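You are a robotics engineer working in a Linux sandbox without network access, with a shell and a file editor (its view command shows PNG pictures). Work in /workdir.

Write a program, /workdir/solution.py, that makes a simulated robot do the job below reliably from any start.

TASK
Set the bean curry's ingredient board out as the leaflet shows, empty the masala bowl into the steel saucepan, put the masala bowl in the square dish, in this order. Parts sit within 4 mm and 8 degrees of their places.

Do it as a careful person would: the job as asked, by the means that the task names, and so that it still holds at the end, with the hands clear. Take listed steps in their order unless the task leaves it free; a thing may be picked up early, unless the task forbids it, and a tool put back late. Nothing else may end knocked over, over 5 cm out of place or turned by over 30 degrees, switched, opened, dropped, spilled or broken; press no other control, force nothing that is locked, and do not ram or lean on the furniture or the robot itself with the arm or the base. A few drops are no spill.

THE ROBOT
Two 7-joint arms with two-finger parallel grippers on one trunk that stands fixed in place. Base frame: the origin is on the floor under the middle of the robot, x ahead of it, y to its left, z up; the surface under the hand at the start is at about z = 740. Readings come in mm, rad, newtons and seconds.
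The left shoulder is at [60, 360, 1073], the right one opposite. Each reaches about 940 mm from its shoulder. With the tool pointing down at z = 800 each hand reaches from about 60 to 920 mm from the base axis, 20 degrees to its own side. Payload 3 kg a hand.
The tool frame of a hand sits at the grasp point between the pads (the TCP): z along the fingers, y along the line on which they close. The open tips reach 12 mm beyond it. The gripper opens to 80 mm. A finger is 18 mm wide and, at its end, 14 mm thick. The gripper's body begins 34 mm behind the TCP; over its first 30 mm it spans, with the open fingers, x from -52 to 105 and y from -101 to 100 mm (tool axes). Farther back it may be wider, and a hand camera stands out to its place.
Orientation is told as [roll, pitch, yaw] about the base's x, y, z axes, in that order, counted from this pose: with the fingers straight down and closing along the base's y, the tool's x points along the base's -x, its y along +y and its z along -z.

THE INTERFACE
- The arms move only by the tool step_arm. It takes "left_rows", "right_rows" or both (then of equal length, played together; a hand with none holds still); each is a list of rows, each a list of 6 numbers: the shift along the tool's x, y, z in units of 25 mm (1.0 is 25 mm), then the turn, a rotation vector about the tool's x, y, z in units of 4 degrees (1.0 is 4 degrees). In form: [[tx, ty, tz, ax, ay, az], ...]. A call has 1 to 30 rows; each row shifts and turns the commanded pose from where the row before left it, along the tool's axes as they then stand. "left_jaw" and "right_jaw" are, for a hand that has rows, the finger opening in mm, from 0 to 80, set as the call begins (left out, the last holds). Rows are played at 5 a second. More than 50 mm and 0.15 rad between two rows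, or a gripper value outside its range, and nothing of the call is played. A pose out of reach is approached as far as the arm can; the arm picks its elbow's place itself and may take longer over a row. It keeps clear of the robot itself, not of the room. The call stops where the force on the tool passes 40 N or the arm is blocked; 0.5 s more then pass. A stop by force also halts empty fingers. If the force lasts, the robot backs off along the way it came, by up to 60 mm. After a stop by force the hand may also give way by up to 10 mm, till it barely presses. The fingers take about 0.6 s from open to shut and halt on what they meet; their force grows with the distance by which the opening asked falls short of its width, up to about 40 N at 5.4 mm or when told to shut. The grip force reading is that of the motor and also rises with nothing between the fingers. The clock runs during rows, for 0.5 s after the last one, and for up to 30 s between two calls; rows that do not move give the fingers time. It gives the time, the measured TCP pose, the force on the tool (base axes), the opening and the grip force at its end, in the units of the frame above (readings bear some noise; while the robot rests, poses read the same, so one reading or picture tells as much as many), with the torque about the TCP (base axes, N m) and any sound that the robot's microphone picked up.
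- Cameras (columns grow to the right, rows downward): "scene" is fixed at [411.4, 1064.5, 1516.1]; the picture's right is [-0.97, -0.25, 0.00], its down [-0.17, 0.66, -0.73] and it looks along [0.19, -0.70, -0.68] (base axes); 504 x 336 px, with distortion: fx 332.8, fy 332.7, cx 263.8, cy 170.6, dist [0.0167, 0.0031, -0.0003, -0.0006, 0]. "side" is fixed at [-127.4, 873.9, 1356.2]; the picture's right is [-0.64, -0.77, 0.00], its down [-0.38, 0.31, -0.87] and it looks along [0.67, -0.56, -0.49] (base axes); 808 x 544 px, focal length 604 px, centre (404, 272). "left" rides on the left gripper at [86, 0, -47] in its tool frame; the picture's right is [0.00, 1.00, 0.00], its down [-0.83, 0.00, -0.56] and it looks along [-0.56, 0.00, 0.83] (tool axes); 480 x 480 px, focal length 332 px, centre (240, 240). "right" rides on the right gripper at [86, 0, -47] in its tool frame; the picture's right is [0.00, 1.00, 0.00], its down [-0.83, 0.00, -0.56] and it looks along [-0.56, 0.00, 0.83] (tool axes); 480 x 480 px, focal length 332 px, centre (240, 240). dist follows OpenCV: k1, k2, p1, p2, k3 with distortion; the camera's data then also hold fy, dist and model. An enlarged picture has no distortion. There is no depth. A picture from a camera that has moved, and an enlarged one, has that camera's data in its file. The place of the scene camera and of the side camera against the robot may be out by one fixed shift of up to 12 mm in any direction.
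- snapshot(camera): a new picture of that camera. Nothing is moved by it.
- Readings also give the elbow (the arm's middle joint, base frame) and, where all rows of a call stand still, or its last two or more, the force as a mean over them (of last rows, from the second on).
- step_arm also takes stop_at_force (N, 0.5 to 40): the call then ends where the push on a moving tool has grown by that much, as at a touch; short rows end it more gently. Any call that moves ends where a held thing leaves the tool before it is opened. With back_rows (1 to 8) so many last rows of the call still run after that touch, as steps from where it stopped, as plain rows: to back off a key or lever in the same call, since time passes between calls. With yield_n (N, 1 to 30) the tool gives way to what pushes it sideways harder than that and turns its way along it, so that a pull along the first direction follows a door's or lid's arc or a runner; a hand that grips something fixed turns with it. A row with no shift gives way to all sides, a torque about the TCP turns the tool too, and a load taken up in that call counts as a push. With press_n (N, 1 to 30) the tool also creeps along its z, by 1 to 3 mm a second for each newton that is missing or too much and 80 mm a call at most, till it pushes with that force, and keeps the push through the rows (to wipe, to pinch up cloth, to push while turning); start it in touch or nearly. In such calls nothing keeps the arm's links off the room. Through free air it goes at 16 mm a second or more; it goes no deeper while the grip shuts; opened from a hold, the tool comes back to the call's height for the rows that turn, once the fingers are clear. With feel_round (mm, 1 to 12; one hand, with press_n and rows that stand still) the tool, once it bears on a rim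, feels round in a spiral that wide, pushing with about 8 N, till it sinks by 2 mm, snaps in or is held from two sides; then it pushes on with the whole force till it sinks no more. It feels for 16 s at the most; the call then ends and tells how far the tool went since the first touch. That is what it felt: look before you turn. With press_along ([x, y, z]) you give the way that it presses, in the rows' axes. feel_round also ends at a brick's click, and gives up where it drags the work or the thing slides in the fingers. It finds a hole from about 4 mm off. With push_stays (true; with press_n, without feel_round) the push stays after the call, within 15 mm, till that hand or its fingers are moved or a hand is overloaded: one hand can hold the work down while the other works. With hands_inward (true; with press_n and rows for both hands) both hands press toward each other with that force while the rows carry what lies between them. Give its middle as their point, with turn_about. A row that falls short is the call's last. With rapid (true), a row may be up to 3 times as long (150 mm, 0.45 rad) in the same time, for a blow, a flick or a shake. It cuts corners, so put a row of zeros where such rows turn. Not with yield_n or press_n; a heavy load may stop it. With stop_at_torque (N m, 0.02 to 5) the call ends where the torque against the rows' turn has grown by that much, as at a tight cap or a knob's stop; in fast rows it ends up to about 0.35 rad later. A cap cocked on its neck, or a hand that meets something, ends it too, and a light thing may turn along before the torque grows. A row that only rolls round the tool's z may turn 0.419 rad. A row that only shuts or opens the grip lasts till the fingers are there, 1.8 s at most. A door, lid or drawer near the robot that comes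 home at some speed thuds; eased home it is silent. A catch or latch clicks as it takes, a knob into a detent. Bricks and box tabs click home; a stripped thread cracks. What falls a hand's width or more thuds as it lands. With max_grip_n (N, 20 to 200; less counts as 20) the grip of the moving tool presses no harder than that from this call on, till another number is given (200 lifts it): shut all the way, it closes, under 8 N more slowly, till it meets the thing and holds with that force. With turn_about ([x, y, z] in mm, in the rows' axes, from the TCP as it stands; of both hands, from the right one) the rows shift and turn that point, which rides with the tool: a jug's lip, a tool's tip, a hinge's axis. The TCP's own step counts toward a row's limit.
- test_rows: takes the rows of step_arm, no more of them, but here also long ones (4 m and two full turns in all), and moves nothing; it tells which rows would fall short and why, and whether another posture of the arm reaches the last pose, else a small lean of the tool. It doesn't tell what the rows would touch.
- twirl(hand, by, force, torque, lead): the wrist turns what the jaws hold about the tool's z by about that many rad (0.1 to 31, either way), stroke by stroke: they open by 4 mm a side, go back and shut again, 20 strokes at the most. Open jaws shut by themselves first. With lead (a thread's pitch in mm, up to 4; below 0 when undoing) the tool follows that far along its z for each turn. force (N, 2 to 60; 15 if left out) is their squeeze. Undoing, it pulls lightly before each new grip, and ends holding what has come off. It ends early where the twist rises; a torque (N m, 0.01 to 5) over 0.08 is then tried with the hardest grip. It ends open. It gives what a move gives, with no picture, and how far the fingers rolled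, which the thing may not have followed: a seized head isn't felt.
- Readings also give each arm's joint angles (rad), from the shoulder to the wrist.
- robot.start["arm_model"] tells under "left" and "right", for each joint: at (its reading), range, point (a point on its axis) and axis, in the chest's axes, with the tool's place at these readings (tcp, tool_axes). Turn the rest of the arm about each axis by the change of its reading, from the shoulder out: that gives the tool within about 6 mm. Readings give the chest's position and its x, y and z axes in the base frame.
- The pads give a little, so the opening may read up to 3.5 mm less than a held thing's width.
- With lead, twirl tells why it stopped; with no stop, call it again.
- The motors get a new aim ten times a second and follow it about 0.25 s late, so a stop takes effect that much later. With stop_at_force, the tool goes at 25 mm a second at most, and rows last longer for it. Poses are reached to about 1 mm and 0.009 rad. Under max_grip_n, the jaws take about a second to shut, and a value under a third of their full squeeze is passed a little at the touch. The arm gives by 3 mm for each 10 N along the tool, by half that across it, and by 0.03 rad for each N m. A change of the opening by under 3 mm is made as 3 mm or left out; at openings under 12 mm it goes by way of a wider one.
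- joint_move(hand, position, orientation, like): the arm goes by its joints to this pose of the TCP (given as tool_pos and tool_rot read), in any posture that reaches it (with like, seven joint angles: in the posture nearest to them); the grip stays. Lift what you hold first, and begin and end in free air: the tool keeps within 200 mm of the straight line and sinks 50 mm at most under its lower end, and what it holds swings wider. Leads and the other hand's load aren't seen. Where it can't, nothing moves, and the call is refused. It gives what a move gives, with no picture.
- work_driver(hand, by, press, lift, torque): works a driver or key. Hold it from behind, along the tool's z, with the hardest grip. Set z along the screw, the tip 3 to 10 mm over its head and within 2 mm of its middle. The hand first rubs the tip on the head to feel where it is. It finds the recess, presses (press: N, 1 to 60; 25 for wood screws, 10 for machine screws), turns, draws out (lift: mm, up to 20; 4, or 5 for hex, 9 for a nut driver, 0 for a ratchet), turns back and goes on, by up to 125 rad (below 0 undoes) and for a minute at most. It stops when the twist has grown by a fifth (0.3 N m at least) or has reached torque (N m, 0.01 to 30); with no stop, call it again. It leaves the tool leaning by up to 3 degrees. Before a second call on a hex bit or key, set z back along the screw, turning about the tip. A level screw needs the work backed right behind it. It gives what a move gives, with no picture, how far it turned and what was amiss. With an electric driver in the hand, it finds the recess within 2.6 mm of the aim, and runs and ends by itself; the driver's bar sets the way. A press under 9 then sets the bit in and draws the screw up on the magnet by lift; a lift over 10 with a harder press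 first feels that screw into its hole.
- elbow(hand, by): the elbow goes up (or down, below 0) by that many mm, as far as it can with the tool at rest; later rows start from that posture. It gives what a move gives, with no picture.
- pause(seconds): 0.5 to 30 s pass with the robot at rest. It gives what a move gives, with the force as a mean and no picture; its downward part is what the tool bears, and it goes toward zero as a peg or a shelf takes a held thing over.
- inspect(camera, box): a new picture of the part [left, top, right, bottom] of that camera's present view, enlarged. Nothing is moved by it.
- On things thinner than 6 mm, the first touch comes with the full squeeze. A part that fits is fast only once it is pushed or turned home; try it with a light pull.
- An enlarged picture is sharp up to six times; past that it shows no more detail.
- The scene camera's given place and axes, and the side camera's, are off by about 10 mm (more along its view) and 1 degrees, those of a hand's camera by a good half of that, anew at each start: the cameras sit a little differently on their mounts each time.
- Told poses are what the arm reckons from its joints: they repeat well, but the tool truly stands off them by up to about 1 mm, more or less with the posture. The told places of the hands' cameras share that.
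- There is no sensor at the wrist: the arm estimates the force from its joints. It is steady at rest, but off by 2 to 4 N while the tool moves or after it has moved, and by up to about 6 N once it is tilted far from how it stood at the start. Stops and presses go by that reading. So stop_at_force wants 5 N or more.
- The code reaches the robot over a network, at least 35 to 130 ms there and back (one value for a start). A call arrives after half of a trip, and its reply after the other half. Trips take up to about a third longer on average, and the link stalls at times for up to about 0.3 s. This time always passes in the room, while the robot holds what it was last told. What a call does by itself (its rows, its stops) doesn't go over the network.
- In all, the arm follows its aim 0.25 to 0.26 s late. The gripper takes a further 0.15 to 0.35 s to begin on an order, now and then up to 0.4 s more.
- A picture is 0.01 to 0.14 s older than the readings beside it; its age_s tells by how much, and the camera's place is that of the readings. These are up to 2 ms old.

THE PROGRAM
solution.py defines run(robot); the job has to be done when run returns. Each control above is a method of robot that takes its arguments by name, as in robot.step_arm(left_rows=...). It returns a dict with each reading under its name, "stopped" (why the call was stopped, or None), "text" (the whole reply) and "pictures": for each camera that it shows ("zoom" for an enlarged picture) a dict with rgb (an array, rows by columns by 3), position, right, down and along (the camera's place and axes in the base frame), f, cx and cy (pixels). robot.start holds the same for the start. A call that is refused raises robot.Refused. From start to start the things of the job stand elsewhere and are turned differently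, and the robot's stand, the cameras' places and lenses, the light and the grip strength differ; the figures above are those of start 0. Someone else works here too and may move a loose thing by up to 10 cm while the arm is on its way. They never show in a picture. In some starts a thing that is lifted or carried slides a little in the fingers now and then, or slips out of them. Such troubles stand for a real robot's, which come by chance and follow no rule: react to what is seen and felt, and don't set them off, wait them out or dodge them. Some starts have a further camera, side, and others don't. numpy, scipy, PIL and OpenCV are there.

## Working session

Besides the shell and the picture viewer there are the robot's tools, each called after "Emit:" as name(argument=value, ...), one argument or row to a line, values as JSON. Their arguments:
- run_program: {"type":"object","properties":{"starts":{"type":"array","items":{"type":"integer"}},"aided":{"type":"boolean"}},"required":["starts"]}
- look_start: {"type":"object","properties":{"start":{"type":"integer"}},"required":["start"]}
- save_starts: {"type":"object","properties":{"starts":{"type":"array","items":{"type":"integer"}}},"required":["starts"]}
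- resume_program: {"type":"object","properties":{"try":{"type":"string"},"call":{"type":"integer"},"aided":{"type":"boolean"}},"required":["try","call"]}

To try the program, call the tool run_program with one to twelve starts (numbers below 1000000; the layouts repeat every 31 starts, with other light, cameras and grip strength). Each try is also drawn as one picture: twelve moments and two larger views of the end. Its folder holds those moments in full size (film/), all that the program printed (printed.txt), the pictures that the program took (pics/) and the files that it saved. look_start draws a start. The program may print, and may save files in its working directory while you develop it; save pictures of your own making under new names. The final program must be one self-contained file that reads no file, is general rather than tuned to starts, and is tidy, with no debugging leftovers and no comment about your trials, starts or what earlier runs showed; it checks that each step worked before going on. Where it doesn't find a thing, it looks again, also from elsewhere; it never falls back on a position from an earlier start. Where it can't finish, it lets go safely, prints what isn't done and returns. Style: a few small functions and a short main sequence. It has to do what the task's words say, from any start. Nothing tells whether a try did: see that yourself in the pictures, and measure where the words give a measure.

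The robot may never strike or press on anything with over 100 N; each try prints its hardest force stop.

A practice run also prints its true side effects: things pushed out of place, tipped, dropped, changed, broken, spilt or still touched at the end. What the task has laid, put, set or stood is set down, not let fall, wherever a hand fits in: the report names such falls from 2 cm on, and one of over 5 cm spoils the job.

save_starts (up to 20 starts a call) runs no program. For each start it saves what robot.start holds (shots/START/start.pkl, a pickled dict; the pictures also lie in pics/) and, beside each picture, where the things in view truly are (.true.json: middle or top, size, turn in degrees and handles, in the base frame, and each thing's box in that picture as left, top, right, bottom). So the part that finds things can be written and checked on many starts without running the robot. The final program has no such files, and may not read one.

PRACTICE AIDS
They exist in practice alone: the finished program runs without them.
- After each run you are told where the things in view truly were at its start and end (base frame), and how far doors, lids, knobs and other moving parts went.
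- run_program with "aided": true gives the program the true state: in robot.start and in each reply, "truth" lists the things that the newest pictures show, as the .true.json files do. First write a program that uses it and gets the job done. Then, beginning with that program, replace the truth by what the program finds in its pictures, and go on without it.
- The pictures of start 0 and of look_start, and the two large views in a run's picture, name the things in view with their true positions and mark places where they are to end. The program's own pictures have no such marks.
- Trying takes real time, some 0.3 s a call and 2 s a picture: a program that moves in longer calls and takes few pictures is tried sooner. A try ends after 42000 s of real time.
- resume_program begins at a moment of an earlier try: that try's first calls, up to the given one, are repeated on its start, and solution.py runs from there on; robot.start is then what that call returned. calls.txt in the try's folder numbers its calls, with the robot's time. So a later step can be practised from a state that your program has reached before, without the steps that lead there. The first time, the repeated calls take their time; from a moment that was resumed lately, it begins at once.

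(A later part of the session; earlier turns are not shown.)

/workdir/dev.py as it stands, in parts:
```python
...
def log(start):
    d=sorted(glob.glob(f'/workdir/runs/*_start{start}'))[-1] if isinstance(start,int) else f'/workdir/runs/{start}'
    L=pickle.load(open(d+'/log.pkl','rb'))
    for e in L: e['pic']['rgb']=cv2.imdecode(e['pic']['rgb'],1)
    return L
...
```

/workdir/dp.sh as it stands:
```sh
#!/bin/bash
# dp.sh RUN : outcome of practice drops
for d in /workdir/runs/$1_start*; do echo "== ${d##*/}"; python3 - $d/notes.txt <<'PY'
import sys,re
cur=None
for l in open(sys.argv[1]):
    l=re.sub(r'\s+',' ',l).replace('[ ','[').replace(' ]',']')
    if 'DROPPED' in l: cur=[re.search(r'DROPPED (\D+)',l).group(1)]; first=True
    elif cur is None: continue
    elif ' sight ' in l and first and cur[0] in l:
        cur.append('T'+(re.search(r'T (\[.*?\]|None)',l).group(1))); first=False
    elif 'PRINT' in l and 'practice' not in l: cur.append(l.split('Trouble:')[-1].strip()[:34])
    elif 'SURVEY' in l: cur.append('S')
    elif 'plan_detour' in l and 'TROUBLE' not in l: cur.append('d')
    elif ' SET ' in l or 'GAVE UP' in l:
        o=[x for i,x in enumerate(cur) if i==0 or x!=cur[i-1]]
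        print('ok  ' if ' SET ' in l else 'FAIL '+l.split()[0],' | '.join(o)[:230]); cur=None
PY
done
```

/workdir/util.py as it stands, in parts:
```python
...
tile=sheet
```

Emit:
run_program(
  starts=[200,202,204,206,208,210],
  aided=true,
)

```text
start 200: the program ran to its end; ended at 901 s after 613 calls; force stops 0; side effects: none; picture: runs/046_start200/film.png
truly, at the start (base frame, mm): ingredient board middle [630.0, 120.0, 749.0], turned -91.0 degrees; curry spoon middle [624.0, 345.0, 747.0], turned 0.0 degrees; oil cruet middle [809.0, 285.0, 797.0], turned -177.0 degrees; pepper grinder middle [461.0, 227.0, 795.0], turned 93.0 degrees; salt cellar middle [803.0, 533.0, 776.0], turned 149.0 degrees; tomato jug middle [837.0, -45.0, 778.0], turned -145.0 degrees; chickpea pot middle [823.0, 430.0, 765.0], turned 156.0 degrees; butter bean pot middle [629.0, 430.0, 765.0], turned -99.0 degrees; baked bean pot middle [840.0, 138.0, 765.0], turned 20.0 degrees; chilli dish middle [533.0, 428.0, 755.0], turned -58.0 degrees; masala bowl middle [581.0, -117.0, 757.0], turned -86.0 degrees; steel saucepan middle [837.0, -285.0, 787.0], turned 10.0 degrees; saucer top [505.0, -273.0, 744.0], turned -94.0 degrees; square dish middle [505.0, -273.0, 746.0], turned -94.0 degrees
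truly, at the end (base frame, mm): ingredient board middle [630.0, 120.0, 749.0], turned -91.0 degrees; curry spoon middle [543.0, 119.0, 758.0], turned -91.0 degrees; oil cruet middle [715.0, 247.0, 808.0], turned -178.0 degrees; pepper grinder middle [714.0, 166.0, 806.0], turned 115.0 degrees; salt cellar middle [713.0, 88.0, 787.0], turned 158.0 degrees; tomato jug middle [711.0, -12.0, 789.0], turned -91.0 degrees; chickpea pot middle [628.0, 248.0, 776.0], turned 67.0 degrees; butter bean pot middle [632.0, 360.0, 765.0], turned -115.0 degrees; baked bean pot middle [626.0, 76.0, 776.0], turned -10.0 degrees; chilli dish middle [624.0, -9.0, 766.0], turned -59.0 degrees; masala bowl middle [581.0, -117.0, 757.0], turned -86.0 degrees; steel saucepan middle [837.0, -285.0, 787.0], turned 10.0 degrees; saucer top [505.0, -273.0, 744.0], turned -94.0 degrees

start 202: the program ran to its end; ended at 1457 s after 973 calls; force stops 1, the hardest at 40 N; side effects: cb pepper on the floor; picture: runs/046_start202/film.png
truly, at the start (base frame, mm): ingredient board middle [646.0, 66.0, 749.0], turned -89.0 degrees; curry spoon middle [626.0, 288.0, 747.0], turned 0.0 degrees; oil cruet middle [795.0, 346.0, 797.0], turned -73.0 degrees; pepper grinder middle [484.0, 25.0, 795.0], turned 0.0 degrees; salt cellar middle [713.0, 348.0, 776.0], turned -22.0 degrees; tomato jug middle [824.0, 128.0, 778.0], turned 87.0 degrees; chickpea pot middle [620.0, 529.0, 765.0], turned -93.0 degrees; butter bean pot middle [516.0, 514.0, 765.0], turned -154.0 degrees; baked bean pot middle [860.0, 467.0, 765.0], turned 68.0 degrees; chilli dish middle [619.0, 448.0, 755.0], turned 95.0 degrees; masala bowl middle [568.0, -219.0, 757.0], turned -91.0 degrees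; steel saucepan middle [850.0, -320.0, 789.0], turned -4.0 degrees; saucer top [539.0, -359.0, 744.0], turned -69.0 degrees
truly, at the end (base frame, mm): ingredient board middle [646.0, 66.0, 749.0], turned -89.0 degrees; curry spoon middle [560.0, 64.0, 758.0], turned -89.0 degrees; oil cruet middle [727.0, 197.0, 808.0], turned -52.0 degrees; pepper grinder middle [528.0, 1401.0, 20.0], turned -126.0 degrees; salt cellar middle [731.0, 38.0, 787.0], turned -20.0 degrees; tomato jug middle [710.0, -27.0, 796.0], turned -103.0 degrees; chickpea pot middle [639.0, 196.0, 776.0], turned -101.0 degrees; butter bean pot middle [641.0, 108.0, 776.0], turned -130.0 degrees; baked bean pot middle [643.0, 23.0, 776.0], turned 20.0 degrees; chilli dish middle [645.0, -62.0, 766.0], turned 117.0 degrees; masala bowl middle [568.0, -219.0, 757.0], turned -91.0 degrees; steel saucepan middle [850.0, -320.0, 789.0], turned -4.0 degrees; saucer top [539.0, -359.0, 744.0], turned -69.0 degrees; square dish middle [539.0, -359.0, 746.0], turned -69.0 degrees

start 204: the program ran to its end; ended at 880 s after 579 calls; force stops 1, the hardest at 49 N; side effects: none; picture: runs/046_start204/film.png
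truly, at the start (base frame, mm): ingredient board middle [516.0, 116.0, 749.0], turned -92.0 degrees; curry spoon middle [526.0, 338.0, 747.0], turned 0.0 degrees; oil cruet middle [690.0, 288.0, 797.0], turned -165.0 degrees; pepper grinder middle [737.0, 167.0, 795.0], turned -175.0 degrees; salt cellar middle [715.0, 424.0, 776.0], turned 170.0 degrees; tomato jug middle [745.0, 29.0, 778.0], turned 7.0 degrees; chickpea pot middle [505.0, 550.0, 765.0], turned -24.0 degrees; butter bean pot middle [430.0, 426.0, 765.0], turned 154.0 degrees; baked bean pot middle [591.0, 479.0, 765.0], turned -8.0 degrees; chilli dish middle [404.0, 556.0, 755.0], turned 35.0 degrees; masala bowl middle [417.0, -120.0, 757.0], turned -112.0 degrees; steel saucepan middle [660.0, -246.0, 795.0], turned -22.0 degrees; saucer top [418.0, -277.0, 744.0], turned -104.0 degrees; cork mat middle [600.0, -222.0, 744.0], turned -84.0 degrees
truly, at the end (base frame, mm): ingredient board middle [515.0, 116.0, 749.0], turned -91.0 degrees; curry spoon middle [430.0, 119.0, 758.0], turned -91.0 degrees; oil cruet middle [603.0, 243.0, 808.0], turned -157.0 degrees; pepper grinder middle [601.0, 161.0, 806.0], turned 55.0 degrees; salt cellar middle [600.0, 83.0, 787.0], turned 109.0 degrees; tomato jug middle [597.0, -15.0, 789.0], turned -91.0 degrees; chickpea pot middle [515.0, 246.0, 776.0], turned -56.0 degrees; butter bean pot middle [514.0, 159.0, 776.0], turned -77.0 degrees; baked bean pot middle [510.0, 73.0, 776.0], turned -19.0 degrees; chilli dish middle [509.0, -13.0, 766.0], turned 33.0 degrees; masala bowl middle [417.0, -120.0, 757.0], turned -112.0 degrees; steel saucepan middle [660.0, -246.0, 795.0], turned -22.0 degrees; saucer top [418.0, -277.0, 744.0], turned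 -104.0 degrees

start 206: the program ran to its end; ended at 846 s after 559 calls; force stops 0; side effects: none; picture: runs/046_start206/film.png
truly, at the start (base frame, mm): ingredient board middle [543.0, 25.0, 749.0], turned -85.0 degrees; curry spoon middle [562.0, 284.0, 747.0], turned -9.0 degrees; oil cruet middle [753.0, 243.0, 797.0], turned 128.0 degrees; pepper grinder middle [722.0, 92.0, 795.0], turned 106.0 degrees; salt cellar middle [743.0, 487.0, 776.0], turned 141.0 degrees; tomato jug middle [761.0, -33.0, 778.0], turned -64.0 degrees; chickpea pot middle [648.0, 375.0, 765.0], turned -165.0 degrees; butter bean pot middle [532.0, 378.0, 765.0], turned -109.0 degrees; baked bean pot middle [810.0, 353.0, 765.0], turned 157.0 degrees; chilli dish middle [488.0, 520.0, 755.0], turned -72.0 degrees; masala bowl middle [468.0, -251.0, 757.0], turned 111.0 degrees; steel saucepan middle [727.0, -399.0, 789.0], turned -99.0 degrees; saucer top [528.0, -421.0, 744.0], turned -126.0 degrees; cork mat middle [698.0, -272.0, 744.0], turned -90.0 degrees; square dish middle [528.0, -421.0, 746.0], turned -126.0 degrees
truly, at the end (base frame, mm): ingredient board middle [543.0, 25.0, 749.0], turned -85.0 degrees; curry spoon middle [457.0, 18.0, 758.0], turned -85.0 degrees; oil cruet middle [616.0, 161.0, 808.0], turned 143.0 degrees; pepper grinder middle [623.0, 78.0, 806.0], turned 179.0 degrees; salt cellar middle [630.0, 0.0, 787.0], turned 165.0 degrees; tomato jug middle [638.0, -99.0, 789.0], turned -84.0 degrees; chickpea pot middle [529.0, 153.0, 776.0], turned -160.0 degrees; butter bean pot middle [535.0, 68.0, 776.0], turned -157.0 degrees; baked bean pot middle [542.0, -18.0, 776.0], turned 131.0 degrees; chilli dish middle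 [549.0, -104.0, 766.0], turned -97.0 degrees; masala bowl middle [468.0, -251.0, 757.0], turned 111.0 degrees; steel saucepan middle [727.0, -399.0, 789.0], turned -99.0 degrees; saucer top [528.0, -421.0, 744.0], turned -126.0 degrees; square dish middle [528.0, -421.0, 746.0], turned -126.0 degrees

start 208: the program ran to its end; ended at 951 s after 587 calls; force stops 0; side effects: none; picture: runs/046_start208/film.png
truly, at the start (base frame, mm): ingredient board middle [559.0, -58.0, 749.0], turned -86.0 degrees; curry spoon middle [566.0, 176.0, 747.0], turned -1.0 degrees; oil cruet middle [555.0, 262.0, 797.0], turned 48.0 degrees; pepper grinder middle [492.0, 341.0, 795.0], turned 49.0 degrees; salt cellar middle [660.0, 351.0, 776.0], turned 27.0 degrees; tomato jug middle [769.0, -148.0, 778.0], turned -59.0 degrees; chickpea pot middle [754.0, 72.0, 765.0], turned -25.0 degrees; butter bean pot middle [501.0, 454.0, 765.0], turned -116.0 degrees; baked bean pot middle [766.0, -23.0, 765.0], turned -79.0 degrees; chilli dish middle [766.0, 268.0, 755.0], turned 93.0 degrees; masala bowl middle [481.0, -346.0, 757.0], turned -143.0 degrees; steel saucepan middle [679.0, -461.0, 795.0], turned -82.0 degrees; saucer top [474.0, -468.0, 744.0], turned -84.0 degrees
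truly, at the end (base frame, mm): ingredient board middle [559.0, -58.0, 749.0], turned -86.0 degrees; curry spoon middle [474.0, -65.0, 758.0], turned -86.0 degrees; oil cruet middle [634.0, 76.0, 808.0], turned 82.0 degrees; pepper grinder middle [841.0, 424.0, 760.0], turned 51.0 degrees; salt cellar middle [645.0, -85.0, 787.0], turned -79.0 degrees; tomato jug middle [652.0, -181.0, 789.0], turned -86.0 degrees; chickpea pot middle [546.0, 70.0, 776.0], turned -11.0 degrees; butter bean pot middle [552.0, -15.0, 776.0], turned -61.0 degrees; baked bean pot middle [557.0, -102.0, 776.0], turned -116.0 degrees; chilli dish middle [563.0, -188.0, 766.0], turned 167.0 degrees; masala bowl middle [481.0, -346.0, 757.0], turned -143.0 degrees; steel saucepan middle [679.0, -461.0, 795.0], turned -82.0 degrees; saucer top [474.0, -468.0, 744.0], turned -84.0 degrees; square dish middle [474.0, -468.0, 746.0], turned -84.0 degrees

start 210: the program ran to its end; ended at 917 s after 577 calls; force stops 0; side effects: none; picture: runs/046_start210/film.png
truly, at the start (base frame, mm): ingredient board middle [602.0, 101.0, 749.0], turned -92.0 degrees; curry spoon middle [700.0, 340.0, 747.0], turned 4.0 degrees; oil cruet middle [682.0, 439.0, 797.0], turned 50.0 degrees; pepper grinder middle [841.0, 262.0, 795.0], turned -122.0 degrees; salt cellar middle [831.0, 177.0, 776.0], turned 72.0 degrees; tomato jug middle [805.0, 92.0, 778.0], turned 19.0 degrees; chickpea pot middle [571.0, 534.0, 765.0], turned 173.0 degrees; butter bean pot middle [501.0, 422.0, 765.0], turned -80.0 degrees; baked bean pot middle [791.0, 430.0, 765.0], turned -53.0 degrees; chilli dish middle [761.0, 557.0, 755.0], turned 58.0 degrees; masala bowl middle [532.0, -173.0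, 757.0], turned 113.0 degrees; steel saucepan middle [811.0, -313.0, 791.0], turned 8.0 degrees; saucer top [519.0, -309.0, 744.0], turned -91.0 degrees; cork mat middle [710.0, -213.0, 744.0], turned -106.0 degrees; square dish middle [519.0, -309.0, 746.0], turned -91.0 degrees
truly, at the end (base frame, mm): ingredient board middle [602.0, 101.0, 749.0], turned -92.0 degrees; curry spoon middle [673.0, 379.0, 747.0], turned -2.0 degrees; oil cruet middle [690.0, 226.0, 808.0], turned 28.0 degrees; pepper grinder middle [688.0, 146.0, 806.0], turned 42.0 degrees; salt cellar middle [686.0, 68.0, 787.0], turned 111.0 degrees; tomato jug middle [681.0, -33.0, 789.0], turned -92.0 degrees; chickpea pot middle [602.0, 229.0, 776.0], turned -148.0 degrees; butter bean pot middle [600.0, 144.0, 776.0], turned -59.0 degrees; baked bean pot middle [596.0, 57.0, 776.0], turned 25.0 degrees; chilli dish middle [594.0, -29.0, 766.0], turned 25.0 degrees; masala bowl middle [532.0, -173.0, 757.0], turned 113.0 degrees; steel saucepan middle [811.0, -313.0, 791.0], turned 8.0 degrees; saucer top [519.0, -309.0, 744.0], turned -91.0 degrees
```

```bash
cd /workdir && ./dp.sh 046
```

```text
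== 046_start200
ok   pepper  | T[546. 207. 813. 106. 0.] | d
ok   jug  | T[831.8 70.9 761. 56. 87.] | there is no way to bring the baked | d
FAIL 579.0 butter beans  | T[635. 339. 771. -120. 19.] | no longer see the butter beans at 
ok   spoon  | T[616. 313. 749. 1. 26.] | S | did not get the spoon to the right
== 046_start202
FAIL 664.8 pepper  | T[528. 1401. 20. -126. 91.] | S | could not find the pepper | S | could not find the pepper | S | could not find the pepper
FAIL 1071.2 jug  | T[710.7 -16.3 796. -104. 0.] | S | could not find the jug | S | could not find the jug | S | could not find the jug
ok   butter beans  | T[603. 233. 783. -132. 0.] | d
ok   spoon  | T[591. 183. 765. -25. 0.] | d
== 046_start204
ok   pepper  | T[685. 245. 760. -132. 91.] | d
ok   jug  | T[658.1 -52.8 777. 26. 88.] | d | no longer see the jug at the same  | d
ok   butter beans  | T[453. 383. 765. 154. 0.]
ok   spoon  | T[525. 321. 747. -3. 0.]
== 046_start206
ok   pepper  | T[842. 150. 760. 49. 91.] | d
ok   jug  | T[775.6 -71. 761. -88. 87.] | d
ok   butter beans  | T[528. 152. 776. -102. 0.] | d
ok   spoon  | T[460. 103. 765. -61. 0.] | d
== 046_start208
FAIL 300.0 pepper  | T[658. 127. 775. -94. 81.] | S | no longer see the pepper at the sa
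ok   jug  | T[651. -170. 789. -90. 0.] | d
ok   butter beans  | T[531. 262. 767. -160. 85.] | d
ok   spoon  | T[481. 54. 786. -48. 17.] | d
== 046_start210
ok   pepper  | T[659. 90. 777. 156. 90.] | d | the hand does not hold the pepper | d
ok   jug  | T[774.1 139.5 764. 8. 88.] | d | no longer see the jug at the same 
ok   butter beans  | T[555. 348. 767. -10. 85.] | d
FAIL 909.4 spoon  | T[534. 242. 779. -61. 163.] | d | there is no way to bring the spoon
```

```bash
cd /workdir && cat n.sh; awk '$1>430 && $1<585' runs/046_start200/notes.txt | sed 's/  */ /g' | cut -c1-200 | head -50
```

```text
#!/bin/bash
# n.sh START FROM_REGEX COUNT
d=$(ls -d /workdir/runs/*_start$1 | tail -1); grep -m1 -A${3:-20} -E "$2" $d/notes.txt | sed -E 's/ +/ /g; s/\[ /[/g; s/ \]/]/g' | cut -c1-${4:-150}
432.2 pick jug left [ 0. 0. 66. 180. 60.] [ -3.4 0.1 66.1 -180. 60.4] 55.2 41.0
439.3 lower -1.5
445.6 sight 48 jug [640.6 581.1 740. 89.3 0. ] T [642.4 579.3 778. 149. 0. ] d [0.6 1.1] ERR [ -1.9 1.7 -59.7]
445.6 jug_turn 148.5 0.78
449.3 confirm 50 jug ERR [-1.7 1.9 -0.5]
456.0 pick jug left [ 0. 0. 58. 130. 0.] [ -0.1 0.2 58.4 -230.2 -0.2] 54.3 32.9
465.4 fit_board 51 [629.9 121.5 -90.7] 1.0 ERR [-0.1 1.5 0.3]
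468.0 fit_board 52 [629.9 121.6 -90.7] 0.99 ERR [-0.1 1.6 0.3]
470.8 lower -0.3
482.8 sight 53 jug [711.2 1.7 751. 0. 0. ] T [711.2 -1. 789. -91. 0. ] d [-1.1 0.1] ERR [ 0. 2.7 91. ]
482.8 jug_turn 269.5 0.65
482.8 fit_board 54 [630.1 121.8 -90.8] 1.0 ERR [0.1 1.8 0.2]
482.8 is_set jug [ -1.3 0. 0. 360.3]
482.8 SET jug [711.2 -1. 789. -91. 0. ] [711.2 1.7 751. 269.5 0. ]
490.6 sight 55 salt [801.2 535.6 740. 0. 0. ] T [803. 533. 776. 149. 0.] d [-0.8 2.3] ERR [-1.8 2.6 -0. ]
494.3 confirm 56 salt ERR [-1. 2.6 -0. ]
500.9 pick salt left [ 0. 0. 47. 220. 10.] [ -0.1 -0.1 46.9 -139.7 9.9] 36.1 41.2
508.3 fit_board 57 [629.8 122. -90.7] 0.88 ERR [-0.2 2. 0.3]
511.0 fit_board 58 [629.7 121.9 -90.7] 0.87 ERR [-0.3 1.9 0.3]
513.9 lower 0.2
520.5 sight 59 salt [712.9 90.1 751. 9.3 0. ] T [713. 88. 787. 158. 0.] d [-0.4 0.3] ERR [-0.1 2.1 -0. ]
520.5 fit_board 59 [629.8 121.7 -90.8] 1.0 ERR [-0.2 1.7 0.2]
520.5 is_set salt [ -0.5 0.6 0. 100.1]
520.5 SET salt [713. 88. 787. 158. 0.] [712.9 90.1 751. 9.3 0. ]
526.3 sight 60 butter beans [627.4 431.4 740. 0. 0. ] T [629. 430. 765. -99. 0.] d [-0.5 -0.3] ERR [-1.6 1.4 0. ]
536.2 confirm 61 butter beans ERR [-1.6 1.3 0. ]
543.2 pick butter beans left [ 0. 0. 37. 70. 0.] [ 0. 0.1 36.1 70. -0.1] 54.9 40.9
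546.0 DROPPED butter beans 5 17 [627.3 317.5 867.4 39.6 0. ]
547.5 PRINT Trouble: practice drop
553.7 sight 62 butter beans [635.2 335. 740. 0. 0. ] T [ 635. 339. 771. -120. 19.] d [ 8.2 17.7] ERR [ 0.2 -4. 0. ]
558.4 confirm TROUBLE no longer see the butter beans at the same place
558.4 pick TROUBLE no longer see the butter beans at the same place
558.4 PRINT Trouble: no longer see the butter beans at the same place
563.9 sight 64 butter beans [634.8 335.5 740. 0. 0. ] T [ 635. 339. 771. -120. 19.] d [-0.3 0.5] ERR [-0.2 -3.5 0. ]
567.9 confirm TROUBLE no longer see the butter beans at the same place
567.9 pick TROUBLE no longer see the butter beans at the same place
567.9 PRINT Trouble: no longer see the butter beans at the same place
572.6 sight 66 butter beans [634.8 335.5 740. 0. 0. ] T [ 635. 339. 771. -120. 19.] d [ 0. -0.1] ERR [-0.2 -3.5 0. ]
577.5 confirm TROUBLE no longer see the butter beans at the same place
577.5 pick TROUBLE no longer see the butter beans at the same place
577.5 PRINT Trouble: no longer see the butter beans at the same place
579.0 GAVE UP butter beans [ 635. 339. 771. -120. 19.] [634.8 335.5 740. 0. 0. ]
583.1 sight 68 chickpeas [821.8 432.9 740. 0. 0. ] T [823. 430. 765. 156. 0.] d [ 0.1 -1.6] ERR [-1.2 2.9 -0. ]
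```

```bash
cd /workdir && awk '$1>100 && $1<302' runs/046_start208/notes.txt | sed 's/  */ /g' | cut -c1-200 | head -50; echo; awk '$1>640 && $1<915' runs/046_start210/notes.txt | sed 's/  */ /g' | cut -c1-200 | tail -40
```

```text
124.4 fit_board 19 [558.9 -59.4 -86.3] 0.99 ERR [-0.1 -1.4 -0.3]
124.4 fit_board 19 [554.9 -60.9 93.7] 0.34 ERR [ -4.1 -2.9 179.7]
124.4 fit_board 19 [559.2 -59.2 -86.2] 0.98 ERR [ 0.2 -1.2 -0.2]
124.4 SURVEY None 19 None None
136.6 sight 20 pepper [492.4 340.5 740. 0. 0. ] T [492. 341. 795. 49. 0.] d [ 2.6 -0.2] ERR [ 0.4 -0.5 -0. ]
141.7 confirm 21 pepper ERR [ 1.2 -0.5 -0. ]
149.0 pick pepper left [ 0. 0. 86. 330. 0.] [ -0.8 0.4 85.4 -30. 0.2] 38.3 41.0
153.1 DROPPED pepper 11 24 [576.8 141.2 956.2 -33.3 0.2]
154.6 PRINT Trouble: practice drop
161.9 sight 22 pepper [627.2 163.3 764.3 312.2 90.7] T [658. 127. 775. -94. 81.] d [49.5 22.5] ERR [-30.8 36.3 0. ]
169.8 sight 23 pepper [693.3 96. 759.8 136.7 90.7] T [658. 127. 775. -94. 81.] d [ 66.1 -67.2] ERR [ 35.3 -31. -0. ]
181.5 sight 24 pepper [613.9 165.2 764.3 313. 90.7] T [658. 127. 775. -94. 81.] d [-79.4 69.1] ERR [-44.1 38.2 0. ]
232.2 SURVEY pepper 32 [690. 97.6 764.3 135.3 90.7] [658. 127. 775. -94. 81.]
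246.6 sight 33 pepper [674.3 109.6 740. 0. 0. ] T [658. 127. 775. -94. 81.] d [-15.7 12. ] ERR [ 16.3 -17.4 0. ]
266.7 confirm TROUBLE no longer see the pepper at the same place
266.7 pick TROUBLE no longer see the pepper at the same place
266.7 PRINT Trouble: no longer see the pepper at the same place
272.1 sight 35 pepper [678. 107.7 740. 0. 0. ] T [658. 127. 775. -94. 81.] d [ 3.7 -1.9] ERR [ 20. -19.3 0. ]
280.4 confirm TROUBLE no longer see the pepper at the same place
280.4 pick TROUBLE no longer see the pepper at the same place
280.4 PRINT Trouble: no longer see the pepper at the same place
286.5 sight 37 pepper [675.5 101.5 740. 0. 0. ] T [658. 127. 775. -94. 81.] d [-2.5 -6.2] ERR [ 17.5 -25.5 0. ]
298.4 confirm TROUBLE no longer see the pepper at the same place
298.4 pick TROUBLE no longer see the pepper at the same place
298.4 PRINT Trouble: no longer see the pepper at the same place
300.0 GAVE UP pepper [658. 127. 775. -94. 81.] [675.5 101.5 740. 0. 0. ]

753.2 fit_board 83 [601.3 100.1 -91.9] 1.0 ERR [-0.7 -0.9 0.1]
753.2 is_set chilli [-0.4 -0.2 0. 91.9]
753.2 SET chilli [594. -29. 766. 25. 0.] [592.7 -28.9 751. 0. 0. ]
760.9 sight 84 baked beans [789.4 430.4 740. 0. 0. ] T [791. 430. 765. -53. 0.] d [ 1.2 -0.2] ERR [-1.6 0.4 0. ]
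766.0 confirm 85 baked beans ERR [-0.9 -0.3 0. ]
772.6 pick baked beans left [ 0. 0. 37. 300. -20.] [ -0.1 0.3 36.3 -60.3 -19.6] 56.1 33.0
779.9 fit_board 86 [601.7 101. -91.8] 1.0 ERR [-0.3 -0. 0.2]
782.5 fit_board 87 [601.8 100.7 -91.7] 0.94 ERR [-0.2 -0.3 0.3]
785.5 lower 0.1
793.2 sight 88 baked beans [595.5 56.5 751. 78.3 0. ] T [596. 57. 776. 25. 0.] d [-1. -1.4] ERR [-0.5 -0.5 0. ]
793.2 fit_board 88 [601.4 99.4 -91.8] 0.99 ERR [-0.6 -1.6 0.2]
793.2 is_set baked beans [ -0.5 -0.1 0. 170.2]
793.2 SET baked beans [596. 57. 776. 25. 0.] [595.5 56.5 751. 78.3 0. ]
798.9 sight 89 spoon [699.4 340. 740. 4.4 0. ] T [700. 340. 747. 4. 0.] d [-6.2 0.4] ERR [-0.6 0. 0.4]
798.9 rim_light 90 0.111 [700. 340. 747. 4. 0.]
804.8 confirm 91 spoon ERR [-0.7 0.2 0.4]
811.3 pick spoon left [40. 0. 14.5 0. 0. ] [40. 0.1 14.7 0.1 0.1] 10.9 28.2
815.4 DROPPED spoon 11 26 [606.3 203. 895.9 -43.9 0. ]
816.9 PRINT Trouble: practice drop
823.4 sight 92 spoon [537. 235.6 758. 298.2 0. ] T [534. 242. 779. -61. 163.] d [-35.1 -0.9] ERR [ 3. -6.4 -0.8]
823.4 fit_board 92 [601.2 100.9 -91.8] 0.99 ERR [-0.8 -0.1 0.2]
823.4 is_set spoon [ 21.9 132.5 7. 390. ]
823.4 plan_detour spoon [680. 380. 740. -1.8 0. ]
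836.5 pick spoon left [-10. 0. 14.5 0. 0. ] [ -10.5 -0.1 15.1 -359.7 -0.2] 13.4 32.9
843.2 lower -0.5
851.5 sight 93 spoon None T [673. 379. 747. -2. 179.] d None
858.5 sight 94 spoon None T [673. 379. 747. -2. 179.] d None
869.0 sight 95 spoon [670.1 379.3 740. -1.6 0. ] T [673. 379. 747. -2. 179.] d [-9.9 -0.7] ERR [-2.9 0.3 0.4]
869.0 rim_light 96 0.014 [673. 379. 747. -2. 179.]
869.0 plan_detour TROUBLE there is no way to bring the spoon to the goal
869.0 PRINT Trouble: there is no way to bring the spoon to the goal
883.8 sight 97 spoon [668.2 379.4 740. 357.8 0. ] T [673. 379. 747. -2. 179.] d [-1.9 0.1] ERR [-4.8 0.4 -0.2]
883.8 rim_light 98 0.003 [673. 379. 747. -2. 179.]
883.8 plan_detour TROUBLE there is no way to bring the spoon to the goal
883.8 PRINT Trouble: there is no way to bring the spoon to the goal
898.2 sight 99 spoon [667.5 379.4 740. -2.2 0. ] T [673. 379. 747. -2. 179.] d [-0.7 -0. ] ERR [-5.5 0.4 -0.2]
898.2 rim_light 100 0.008 [673. 379. 747. -2. 179.]
898.2 plan_detour TROUBLE there is no way to bring the spoon to the goal
898.2 PRINT Trouble: there is no way to bring the spoon to the goal
909.4 GAVE UP spoon [673. 379. 747. -2. 179.] [667.5 379.4 740. -2.2 0. ]
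```

```bash
cd /workdir && awk '$1>730 && $1<900' runs/046_start202/notes.txt | sed 's/  */ /g' | cut -c1-200 | head -30; grep -h FORCE runs/046_start20[24]/notes.txt | sed 's/  */ /g' | cut -c1-240; cat dev.py
```

```text
738.1 sight 96 jug [711.1 -16.3 758. 0. 0. ] T [ 710.7 -16.3 796. -104. 0. ] d [-12.6 33.8] ERR [ 0.4 0. 104. ]
738.1 jug_turn 256.0 0.13
743.8 sight 98 jug [710.7 -16.2 758. 0. 0. ] T [ 710.7 -16.3 796. -104. 0. ] d [-13. 33.9] ERR [ 0. 0.1 104. ]
743.8 jug_turn 257.0 0.1
752.4 sight 100 jug [711.1 -16.3 758. 0. 0. ] T [ 710.7 -16.3 796. -104. 0. ] d [-12.5 33.8] ERR [ 0.4 0. 104. ]
752.4 jug_turn 256.0 0.09
787.0 unwind [ -6.7 -35.6 -12.7 140. -7.5 75.1 -15.4]
808.4 SURVEY jug 109 [1007.4 711.1 765. 147.7 87.9] [ 710.7 -16.3 796. -104. 0. ]
858.3 SURVEY jug 117 [1012.6 711. 765. 149.7 87.9] [ 710.7 -16.3 796. -104. 0. ]
858.3 PRINT Trouble: could not find the jug
868.8 unwind [ -6. -36.9 -11. 141.1 -6.5 75.4 -12.9]
1266.2 play FORCE [ 0.9 -0.2 1.6] {} stopped in row 4 (left hand): the force on the tool passed its limit at 40 N (the readings are from after the stop); the commanded pose is now the measured one
801.9 play FORCE [-0.1 0.7 0.1] {'press_n': 6, 'press_along': [-0.004999979166692708, -0.0019999736667356827, 0.9999855000517082]} stopped in row 3 (left hand): the force on the tool passed its limit at 49 N (the readings are from after the
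from util import *
for _f in ('p1_head','p2_models','p3_vision','p4_plan','p5_arm','p6_task'): exec(open(f'/workdir/{_f}.py').read())
np.set_printoptions(suppress=True,precision=2,linewidth=170)
OLD={'butter beans':'butter','baked beans':'baked'}
def view(e): return View(e['pic'],e['open'],e['fix'])
def true(e,n):
    p=e['W'].get(OLD.get(n,n))
    if p is None: return None
    p=np.r_[p,0]
    if n=='jug': p=shifted(p,-2.2)
    if e['tag'].split()[0] not in('lift','hover'): p[2]=740 if p[2]<745 else 751
    return p
def entries(n,*tags):
    for e in data(OLD.get(n,n),*tags):
        p=true(e,n); t=e['tag'].split()[0]
        if p is None or (e['tilt'][OLD.get(n,n)] or 0)>(10 if n=='pan' else 4): continue
        if t in('at','shut','lift','hover') and np.linalg.norm(np.array(e['r'][e['cam']+'_tool_pos'])-p[:3])>125: continue
        if t in('shut','lift','hover') and e['r'][e['cam']+'_grip_force']<5: continue
        if t in ('look','pre','after') and not (abs(proj(e['pic'],p[:3])-240)<170).all(): continue
        yield e
import glob
def log(start):
    d=sorted(glob.glob(f'/workdir/runs/*_start{start}'))[-1] if isinstance(start,int) else f'/workdir/runs/{start}'
    L=pickle.load(open(d+'/log.pkl','rb'))
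    for e in L: e['pic']['rgb']=cv2.imdecode(e['pic']['rgb'],1)
    return L
START0=pickle.load(open('/workdir/shots/0/start.pkl','rb'))
def ljoints(e):
    a=Arm(type('R',(),dict(start=START0)),e['hand']); a.reply={e['hand']+'_joint angles':e['q']}; return a.joints()
def lview(e,fix=None): return View(e['pic'],e['open'],ljoints(e),np.r_[e['fix'] if fix is None else fix,np.zeros(5)][:11],e['green'])
def draw(e,items=(),k=1,fix=None):
    v=lview(e,fix); im=cv2.resize(e['pic']['rgb'],None,fx=k,fy=k,interpolation=cv2.INTER_CUBIC)
    for n,p,c in items:
        E=EDGES['board'] if n=='board' else outline(n,np.array(p,float),v)
        for u in (v.trace(E,np.array(p,float))[0] if len(E) else ()): cv2.circle(im,tuple(np.int32((u+.5)*k)),1,c,-1)
    return im
def survey_views(L):
    fix={e['hand']:e['fix'] for e in L}
    return [lview(e,fix[e['hand']]) for e in L[:8]]
def cview(run,name,opening=80,green=None):
    import json
    p=json.load(open(f'/workdir/runs/{run}/pics/{name}.json')); p['rgb']=cv2.imread(f'/workdir/runs/{run}/pics/{name}.png')[...,::-1].copy()
    for k in ('position','right','down','along'): p[k]=np.array(p[k])
    v=View(p,opening,np.zeros((2,7,3)),FLAWLESS,green); v.rgb=p['rgb']; return v
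def vdraw(v,items,k=2,crop=None):
    im=cv2.resize(v.rgb,None,fx=k,fy=k,interpolation=cv2.INTER_CUBIC)
    for n,p,c in items:
        if p is None: continue
        E=outline(n,np.array(p,float),v)
        for u in (v.trace(E,np.array(p,float))[0] if len(E) else ()): cv2.circle(im,tuple(np.int32((u+.5)*k)),1,c,-1)
    if crop is not None:
        c=v.project(np.array(crop,float))*k; im=cv2.getRectSubPix(im,(160*k,160*k),tuple(map(float,c)))
    return im
```

```bash
cd /workdir && awk '$1>730 && $1<885' runs/046_start204/notes.txt | sed 's/  */ /g' | cut -c1-260 | tail -24; echo; awk '$1>1235 && $1<1290' runs/046_start202/notes.txt | sed 's/  */ /g' | cut -c1-200
cat > v_a.py <<'E'
from dev import *
ims=[]
for s,i in ((200,62),(200,63),(208,22),(208,33),(202,96),(202,97),(210,92),(210,93)):
    L=log(f'046_start{s}'); ims.append(cv2.resize(L[i]['pic']['rgb'],(480,480)))
tile(ims,4,'a',480)
E
python3 v_a.py; ls v/a.png
```

```text
767.3 PRINT Trouble: practice drop
773.6 sight 88 spoon [526. 320.7 740. 357.3 0. ] T [525. 321. 747. -3. 0.] d [20.2 28.6] ERR [ 1. -0.3 0.3]
773.6 rim_light 89 0.116 [525. 321. 747. -3. 0.]
779.3 sight 90 spoon [526.1 320.4 740. 357.1 0. ] T [525. 321. 747. -3. 0.] d [ 0.2 -0.3] ERR [ 1.1 -0.6 0.1]
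779.3 rim_light 91 0.115 [525. 321. 747. -3. 0.]
801.9 play FORCE [-0.1 0.7 0.1] {'press_n': 6, 'press_along': [-0.004999979166692708, -0.0019999736667356827, 0.9999855000517082]} stopped in row 3 (left hand): the force on the tool passed its limit at 49 N (the readings are from after the stop); the commande
801.9 follow [520.1 391.5 766.2 -92.9 0.3] [517.7 326.5 766.4 -92.8 -0.3] stopped in row 3 (left hand): the force on the tool passed its limit at 49 N (the readings are from after the stop); the commanded pose is now the measured one []
806.9 sight 92 spoon [525. 324.3 740. -1.4 0. ] T [524. 325. 747. -2. 0.] d [ -4.6 -66. ] ERR [ 1. -0.7 0.6]
806.9 rim_light 93 0.123 [524. 325. 747. -2. 0.]
812.7 sight 94 spoon [524.8 324.5 740. -1.6 0. ] T [524. 325. 747. -2. 0.] d [-0.2 0.2] ERR [ 0.8 -0.5 0.4]
812.7 rim_light 95 0.117 [524. 325. 747. -2. 0.]
840.3 sight 96 spoon [559.2 380.4 740. 356.3 0. ] T [558. 380. 747. -4. 0.] d [-2.2 -3.8] ERR [1.2 0.4 0.3]
840.3 rim_light 97 0.078 [558. 380. 747. -4. 0.]
846.6 confirm 98 spoon ERR [1.5 0.2 0.3]
853.7 pick spoon left [20. 0. 14.5 0. 0. ] [ 19.5 -0. 14.2 -360. -0. ] 11.7 19.7
859.9 fit_board 99 [516. 115.8 -91.5] 1.0 ERR [ 1. -0.2 -0.5]
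862.5 fit_board 100 [516. 115.8 -91.5] 0.99 ERR [ 1. -0.2 -0.5]
865.5 lower 0.0
872.5 sight 101 spoon [429.2 118.9 751. -90.8 0. ] T [430. 119. 758. -91. 0.] d [-0.9 1.3] ERR [-0.8 -0.1 0.2]
872.5 fit_board 101 [515.4 116.3 -91.4] 0.99 ERR [ 0.4 0.3 -0.4]
872.5 is_set spoon [-0.3 1. 0. 0.6]
872.5 SET spoon [430. 119. 758. -91. 0.] [429.2 118.9 751. -90.8 0. ]
880.1 PRINT Done.
880.1 END pepper[0.5, 1.2, 806.0, 0.0, 0.0] oil[0.5, 1.8, 808.0, -0.0, 0.0] jug[-0.5, 0.3, 789.0, 0.0, 0.0] salt[0.5, 1.6, 787.0, -0.0, 0.0] butter[0.0, 2.2, 776.0, 0.0, 0.0] chickp[-1.0, 1.7, 776.0, 0.0, 0.0] chilli[0.1, 0.3, 766.0, 0.0, 0.0] baked [0.1, -0.2

1240.3 sight 169 chickpeas [639.1 197.2 751. 0. 0. ] T [ 639. 196. 776. -102. 0.] d [0.5 1. ] ERR [0.1 1.2 0. ]
1240.3 fit_board 169 [646.1 67.4 -88.6] 1.0 ERR [0.1 1.4 0.4]
1240.3 is_set chickpeas [ 0.1 0.9 0. 88.6]
1240.3 SET chickpeas [ 639. 196. 776. -102. 0.] [639.1 197.2 751. 0. 0. ]
1245.2 sight 170 chilli [619. 448.9 740. 0. 0. ] T [619. 448. 755. 95. 0.] d [ 1.2 -0.8] ERR [ 0. 0.9 -0. ]
1250.2 confirm 171 chilli ERR [ 0.1 0.1 -0. ]
1256.8 pick chilli left [ 0. 0. 24. 280. 0.] [ -0. 0.2 24. -79.9 -0.1] 55.5 26.4
1264.4 fit_board 172 [645.8 66.7 -88.6] 0.8 ERR [-0.2 0.7 0.4]
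1266.2 play FORCE [ 0.9 -0.2 1.6] {} stopped in row 4 (left hand): the force on the tool passed its limit at 40 N (the readings are from after the stop); the commanded pose is now the measured one
1266.2 follow [644.8 -62.2 797. -68.5 -0.1] [644.4 -62.7 799.2 -68.5 0.2] stopped in row 4 (left hand): the force on the tool passed its limit at 40 N (the readings are from after the stop); the comma
1266.2 PRINT Trouble: the left arm did not get there (stopped in row 4 (left hand): the force on the tool passed its limit at 40 N (the readings are from after the stop); the commanded pose is now the
1276.5 lower -0.2
1283.3 sight 173 chilli [618.8 448.7 740. 0. 0. ] T [619. 447. 755. 95. 0.] d [-0.3 0.6] ERR [-0.2 1.7 -0. ]
1289.0 confirm 174 chilli ERR [-0.6 1.4 -0. ]
v/a.pngTraceback (most recent call last):
  File "/workdir/v_a.py", line 5, in <module>
    tile(ims,4,'a',480)
    ~~~~^^^^^^^^^^^^^^^
  File "/workdir/util.py", line 7, in sheet
    ims=[cv2.resize(i,size,interpolation=cv2.INTER_AREA) if size else i for i in ims]
         ~~~~~~~~~~^^^^^^^^^^^^^^^^^^^^^^^^^^^^^^^^^^^^^
cv2.error: OpenCV(4.12.0) :-1: error: (-5:Bad argument) in function 'resize'
> Overload resolution failed:
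>  - Can't parse 'dsize'. Input argument doesn't provide sequence protocol
>  - Can't parse 'dsize'. Input argument doesn't provide sequence protocol
```

View /workdir/v/a.png

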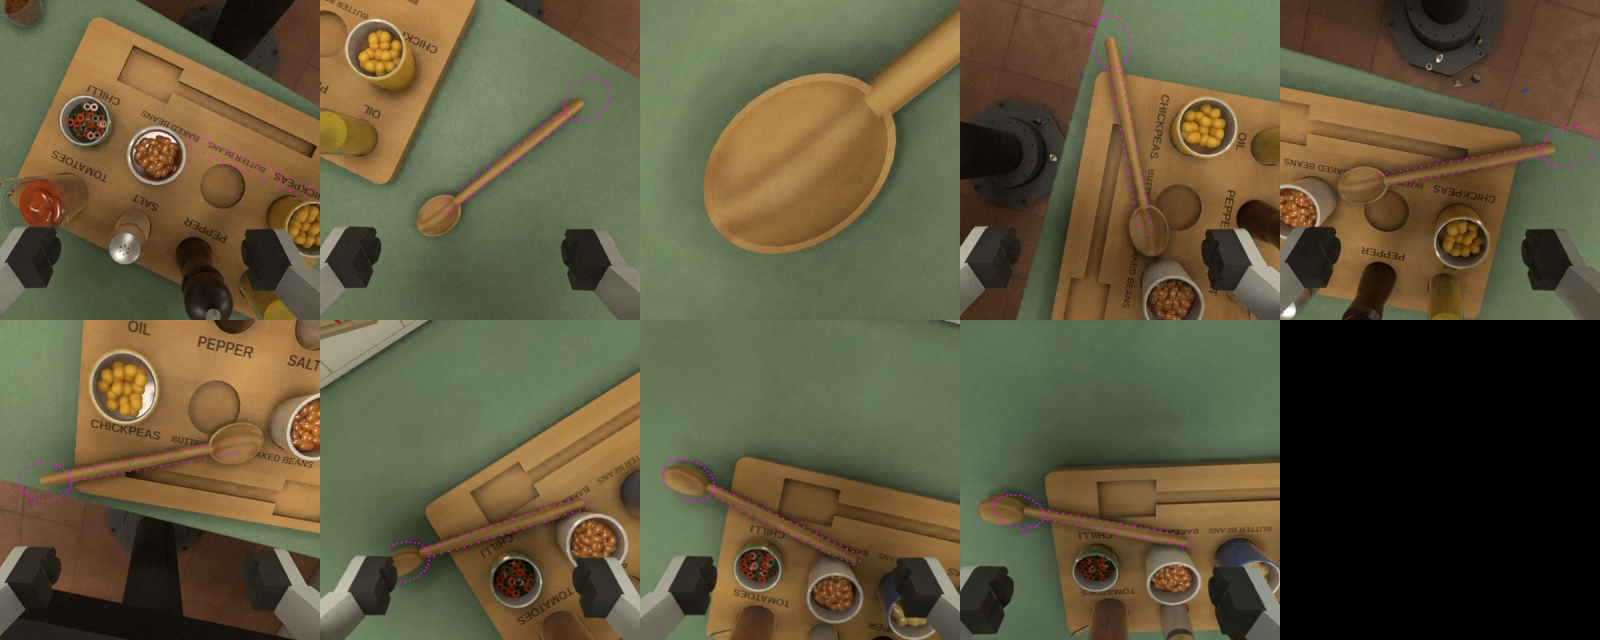

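```bash
cd /workdir && sed -i "s/'a',480)/'a',(440,440))/" v_a.py && python3 v_a.py
```

```text
(no output)
```

View /workdir/v/a.png

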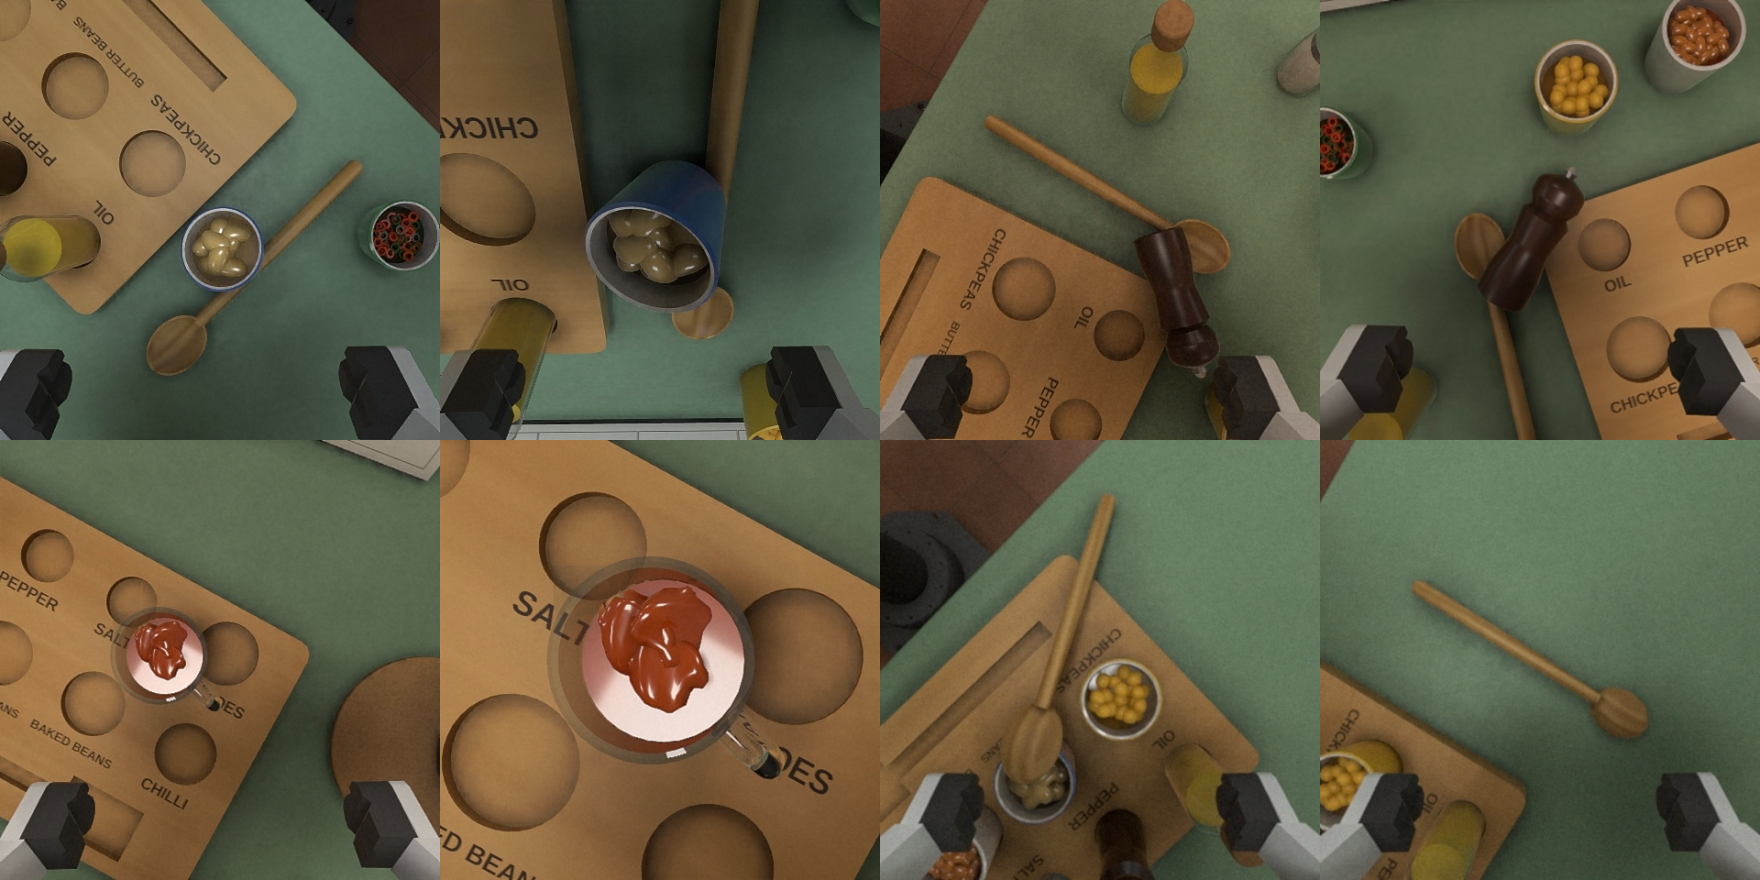

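```bash
cd /workdir && ./dp.sh 045 | cut -c1-170
```

```text
== 045_start200
ok   pepper  | T[528. 211. 813. 101. 0.] | d
ok   oil  | T[743. 256. 815. 175. 0.] | d
ok   jug  | T[822.8 -31.2 778. -135. 0.]
ok   salt  | T[679. 67. 776. 119. 91.] | d
ok   butter beans  | T[626. 181. 783. -63. 0.] | d | no longer see the butter beans at  | d
ok   chickpeas  | T[687. 422. 767. 176. 85.] | d
ok   chilli  | T[579. 159. 783. -74. 82.] | d
ok   baked beans  | T[819. 89. 767. 80. 85.] | there is no way to bring the baked | d
== 045_start202
ok   pepper  | T[633. 149. 776. -21. 85.] | d
ok   oil  | T[728. 197. 808. -82. 0.]
FAIL 462.7 jug  | T[743.7 -30.9 796. -67. 0.] | d | the hand does not hold the jug | d | the right arm did not get there (s | there is no way to bring the jug t
ok   salt  | T[722. 258. 772. -16. 65.] | d | no longer see the salt at the same | d | no longer see the salt at the same | d
ok   butter beans  | T[573. 330. 765. -171. 0.]
ok   chickpeas  | T[622. 591. 767. -174. 85.] | S | d | no longer see the chickpeas at the | d | no longer see the chickpeas at the | d
FAIL 1508.0 chilli  | T[580. 306. 763. -40. 161.] | S | could not find the chilli | S | could not find the chilli | S | could not find the chilli
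FAIL 1571.5 baked beans  | T[698. 152. 792. 103. 42.] | there is no way to bring the baked | d | no longer see the baked beans at t | d | no longer see the baked beans at
ok   spoon  | T[611. 339. 747. -5. 179.] | d
== 045_start204
ok   pepper  | T[675. 252. 770. -88. 79.] | d
ok   oil  | T[691. 290. 797. -165. 0.]
ok   jug  | T[695.2 -2. 761. -91. 87.] | d
ok   salt  | T[706. 224. 759. 87. 91.] | d
FAIL 1129.2 butter beans  | T[501. 201. 783. -166. 0.] | S | the right arm did not get there (o | S | could not find the butter beans | S | could not find the butter bean
FAIL 1258.7 chickpeas  | T[499. 341. 765. -73. 0.] | the left arm did not get there (st | the board is no longer where it wa
ok   chilli  | T[399. 411. 763. 115. 23.] | no longer see the chilli at the sa
FAIL 1441.2 baked beans  | T[558. 107. 785. -88. 85.] | there is no way to bring the baked
FAIL 1504.5 spoon  | T[375. 119. 747. -95. 0.] | there is no way to bring the spoon
== 045_start206
ok   pepper  | T[748. 104. 760. 89. 91.] | d | the hand did not get down round th | d
ok   oil  | T[727. 228. 797. 125. 0.]
ok   jug  | T[718.5 -50. 778. -66. 0.]
ok   salt  | T[723. 159. 759. 94. 91.] | d
FAIL 1135.2 butter beans  | T[2534. 331. -59996. 118. 81.] | S | could not find the butter beans | S | could not find the butter beans | S | could not find the butter bea
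ok   chickpeas  | T[470. 234. 767. 47. 85.] | d
ok   chilli  | T[500. 375. 755. -57. 0.]
ok   baked beans  | T[738. 260. 765. 160. 0.]
FAIL 1963.8 spoon  | T[467. 118. 765. -63. 0.] | S | could not find the spoon | S | could not find the spoon | S | could not find the spoon
== 045_start208
FAIL 296.3 pepper  | T[649. 131. 775. -43. 74.] | S | there is no way to bring the peppe
ok   oil  | T[536. 92. 778. 109. 90.] | d
ok   jug  | T[675.3 -165.1 796. -81. 0.] | S | d
ok   salt  | T[788. 140. 759. -65. 91.] | d
FAIL 861.2 butter beans  | T[591. 160. 767. -128. 85.] | there is no way to bring the butte
ok   chickpeas  | T[736. 67. 765. -27. 0.]
ok   chilli  | T[661. 34. 773. 104. 0.] | d
ok   baked beans  | T[744. 54. 765. -79. 0.]
FAIL 1206.9 spoon  | T[505. 152. 758. -141. 12.] | there is no way to bring the spoon
== 045_start210
FAIL 202.2 pepper  | T[915. 331. 760. 167. 91.] | there is no way to bring the peppe
ok   oil  | T[685. 346. 797. 48. 0.]
FAIL 331.4 jug  | T[854.8 113.7 774. 110. 88.] | there is no way to bring the jug t
ok   salt  | T[782. 137. 776. 56. 0.]
ok   butter beans  | T[536. 330. 765. -94. 0.]
ok   chickpeas  | T[593. 379. 765. 156. 0.]
ok   chilli  | T[693. 305. 766. 34. 82.] | d
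ok   baked beans  | T[732. 319. 765. -42. 0.]
FAIL 790.9 spoon  | T[643. 303. 747. 2. 178.] | there is no way to bring the spoon
```

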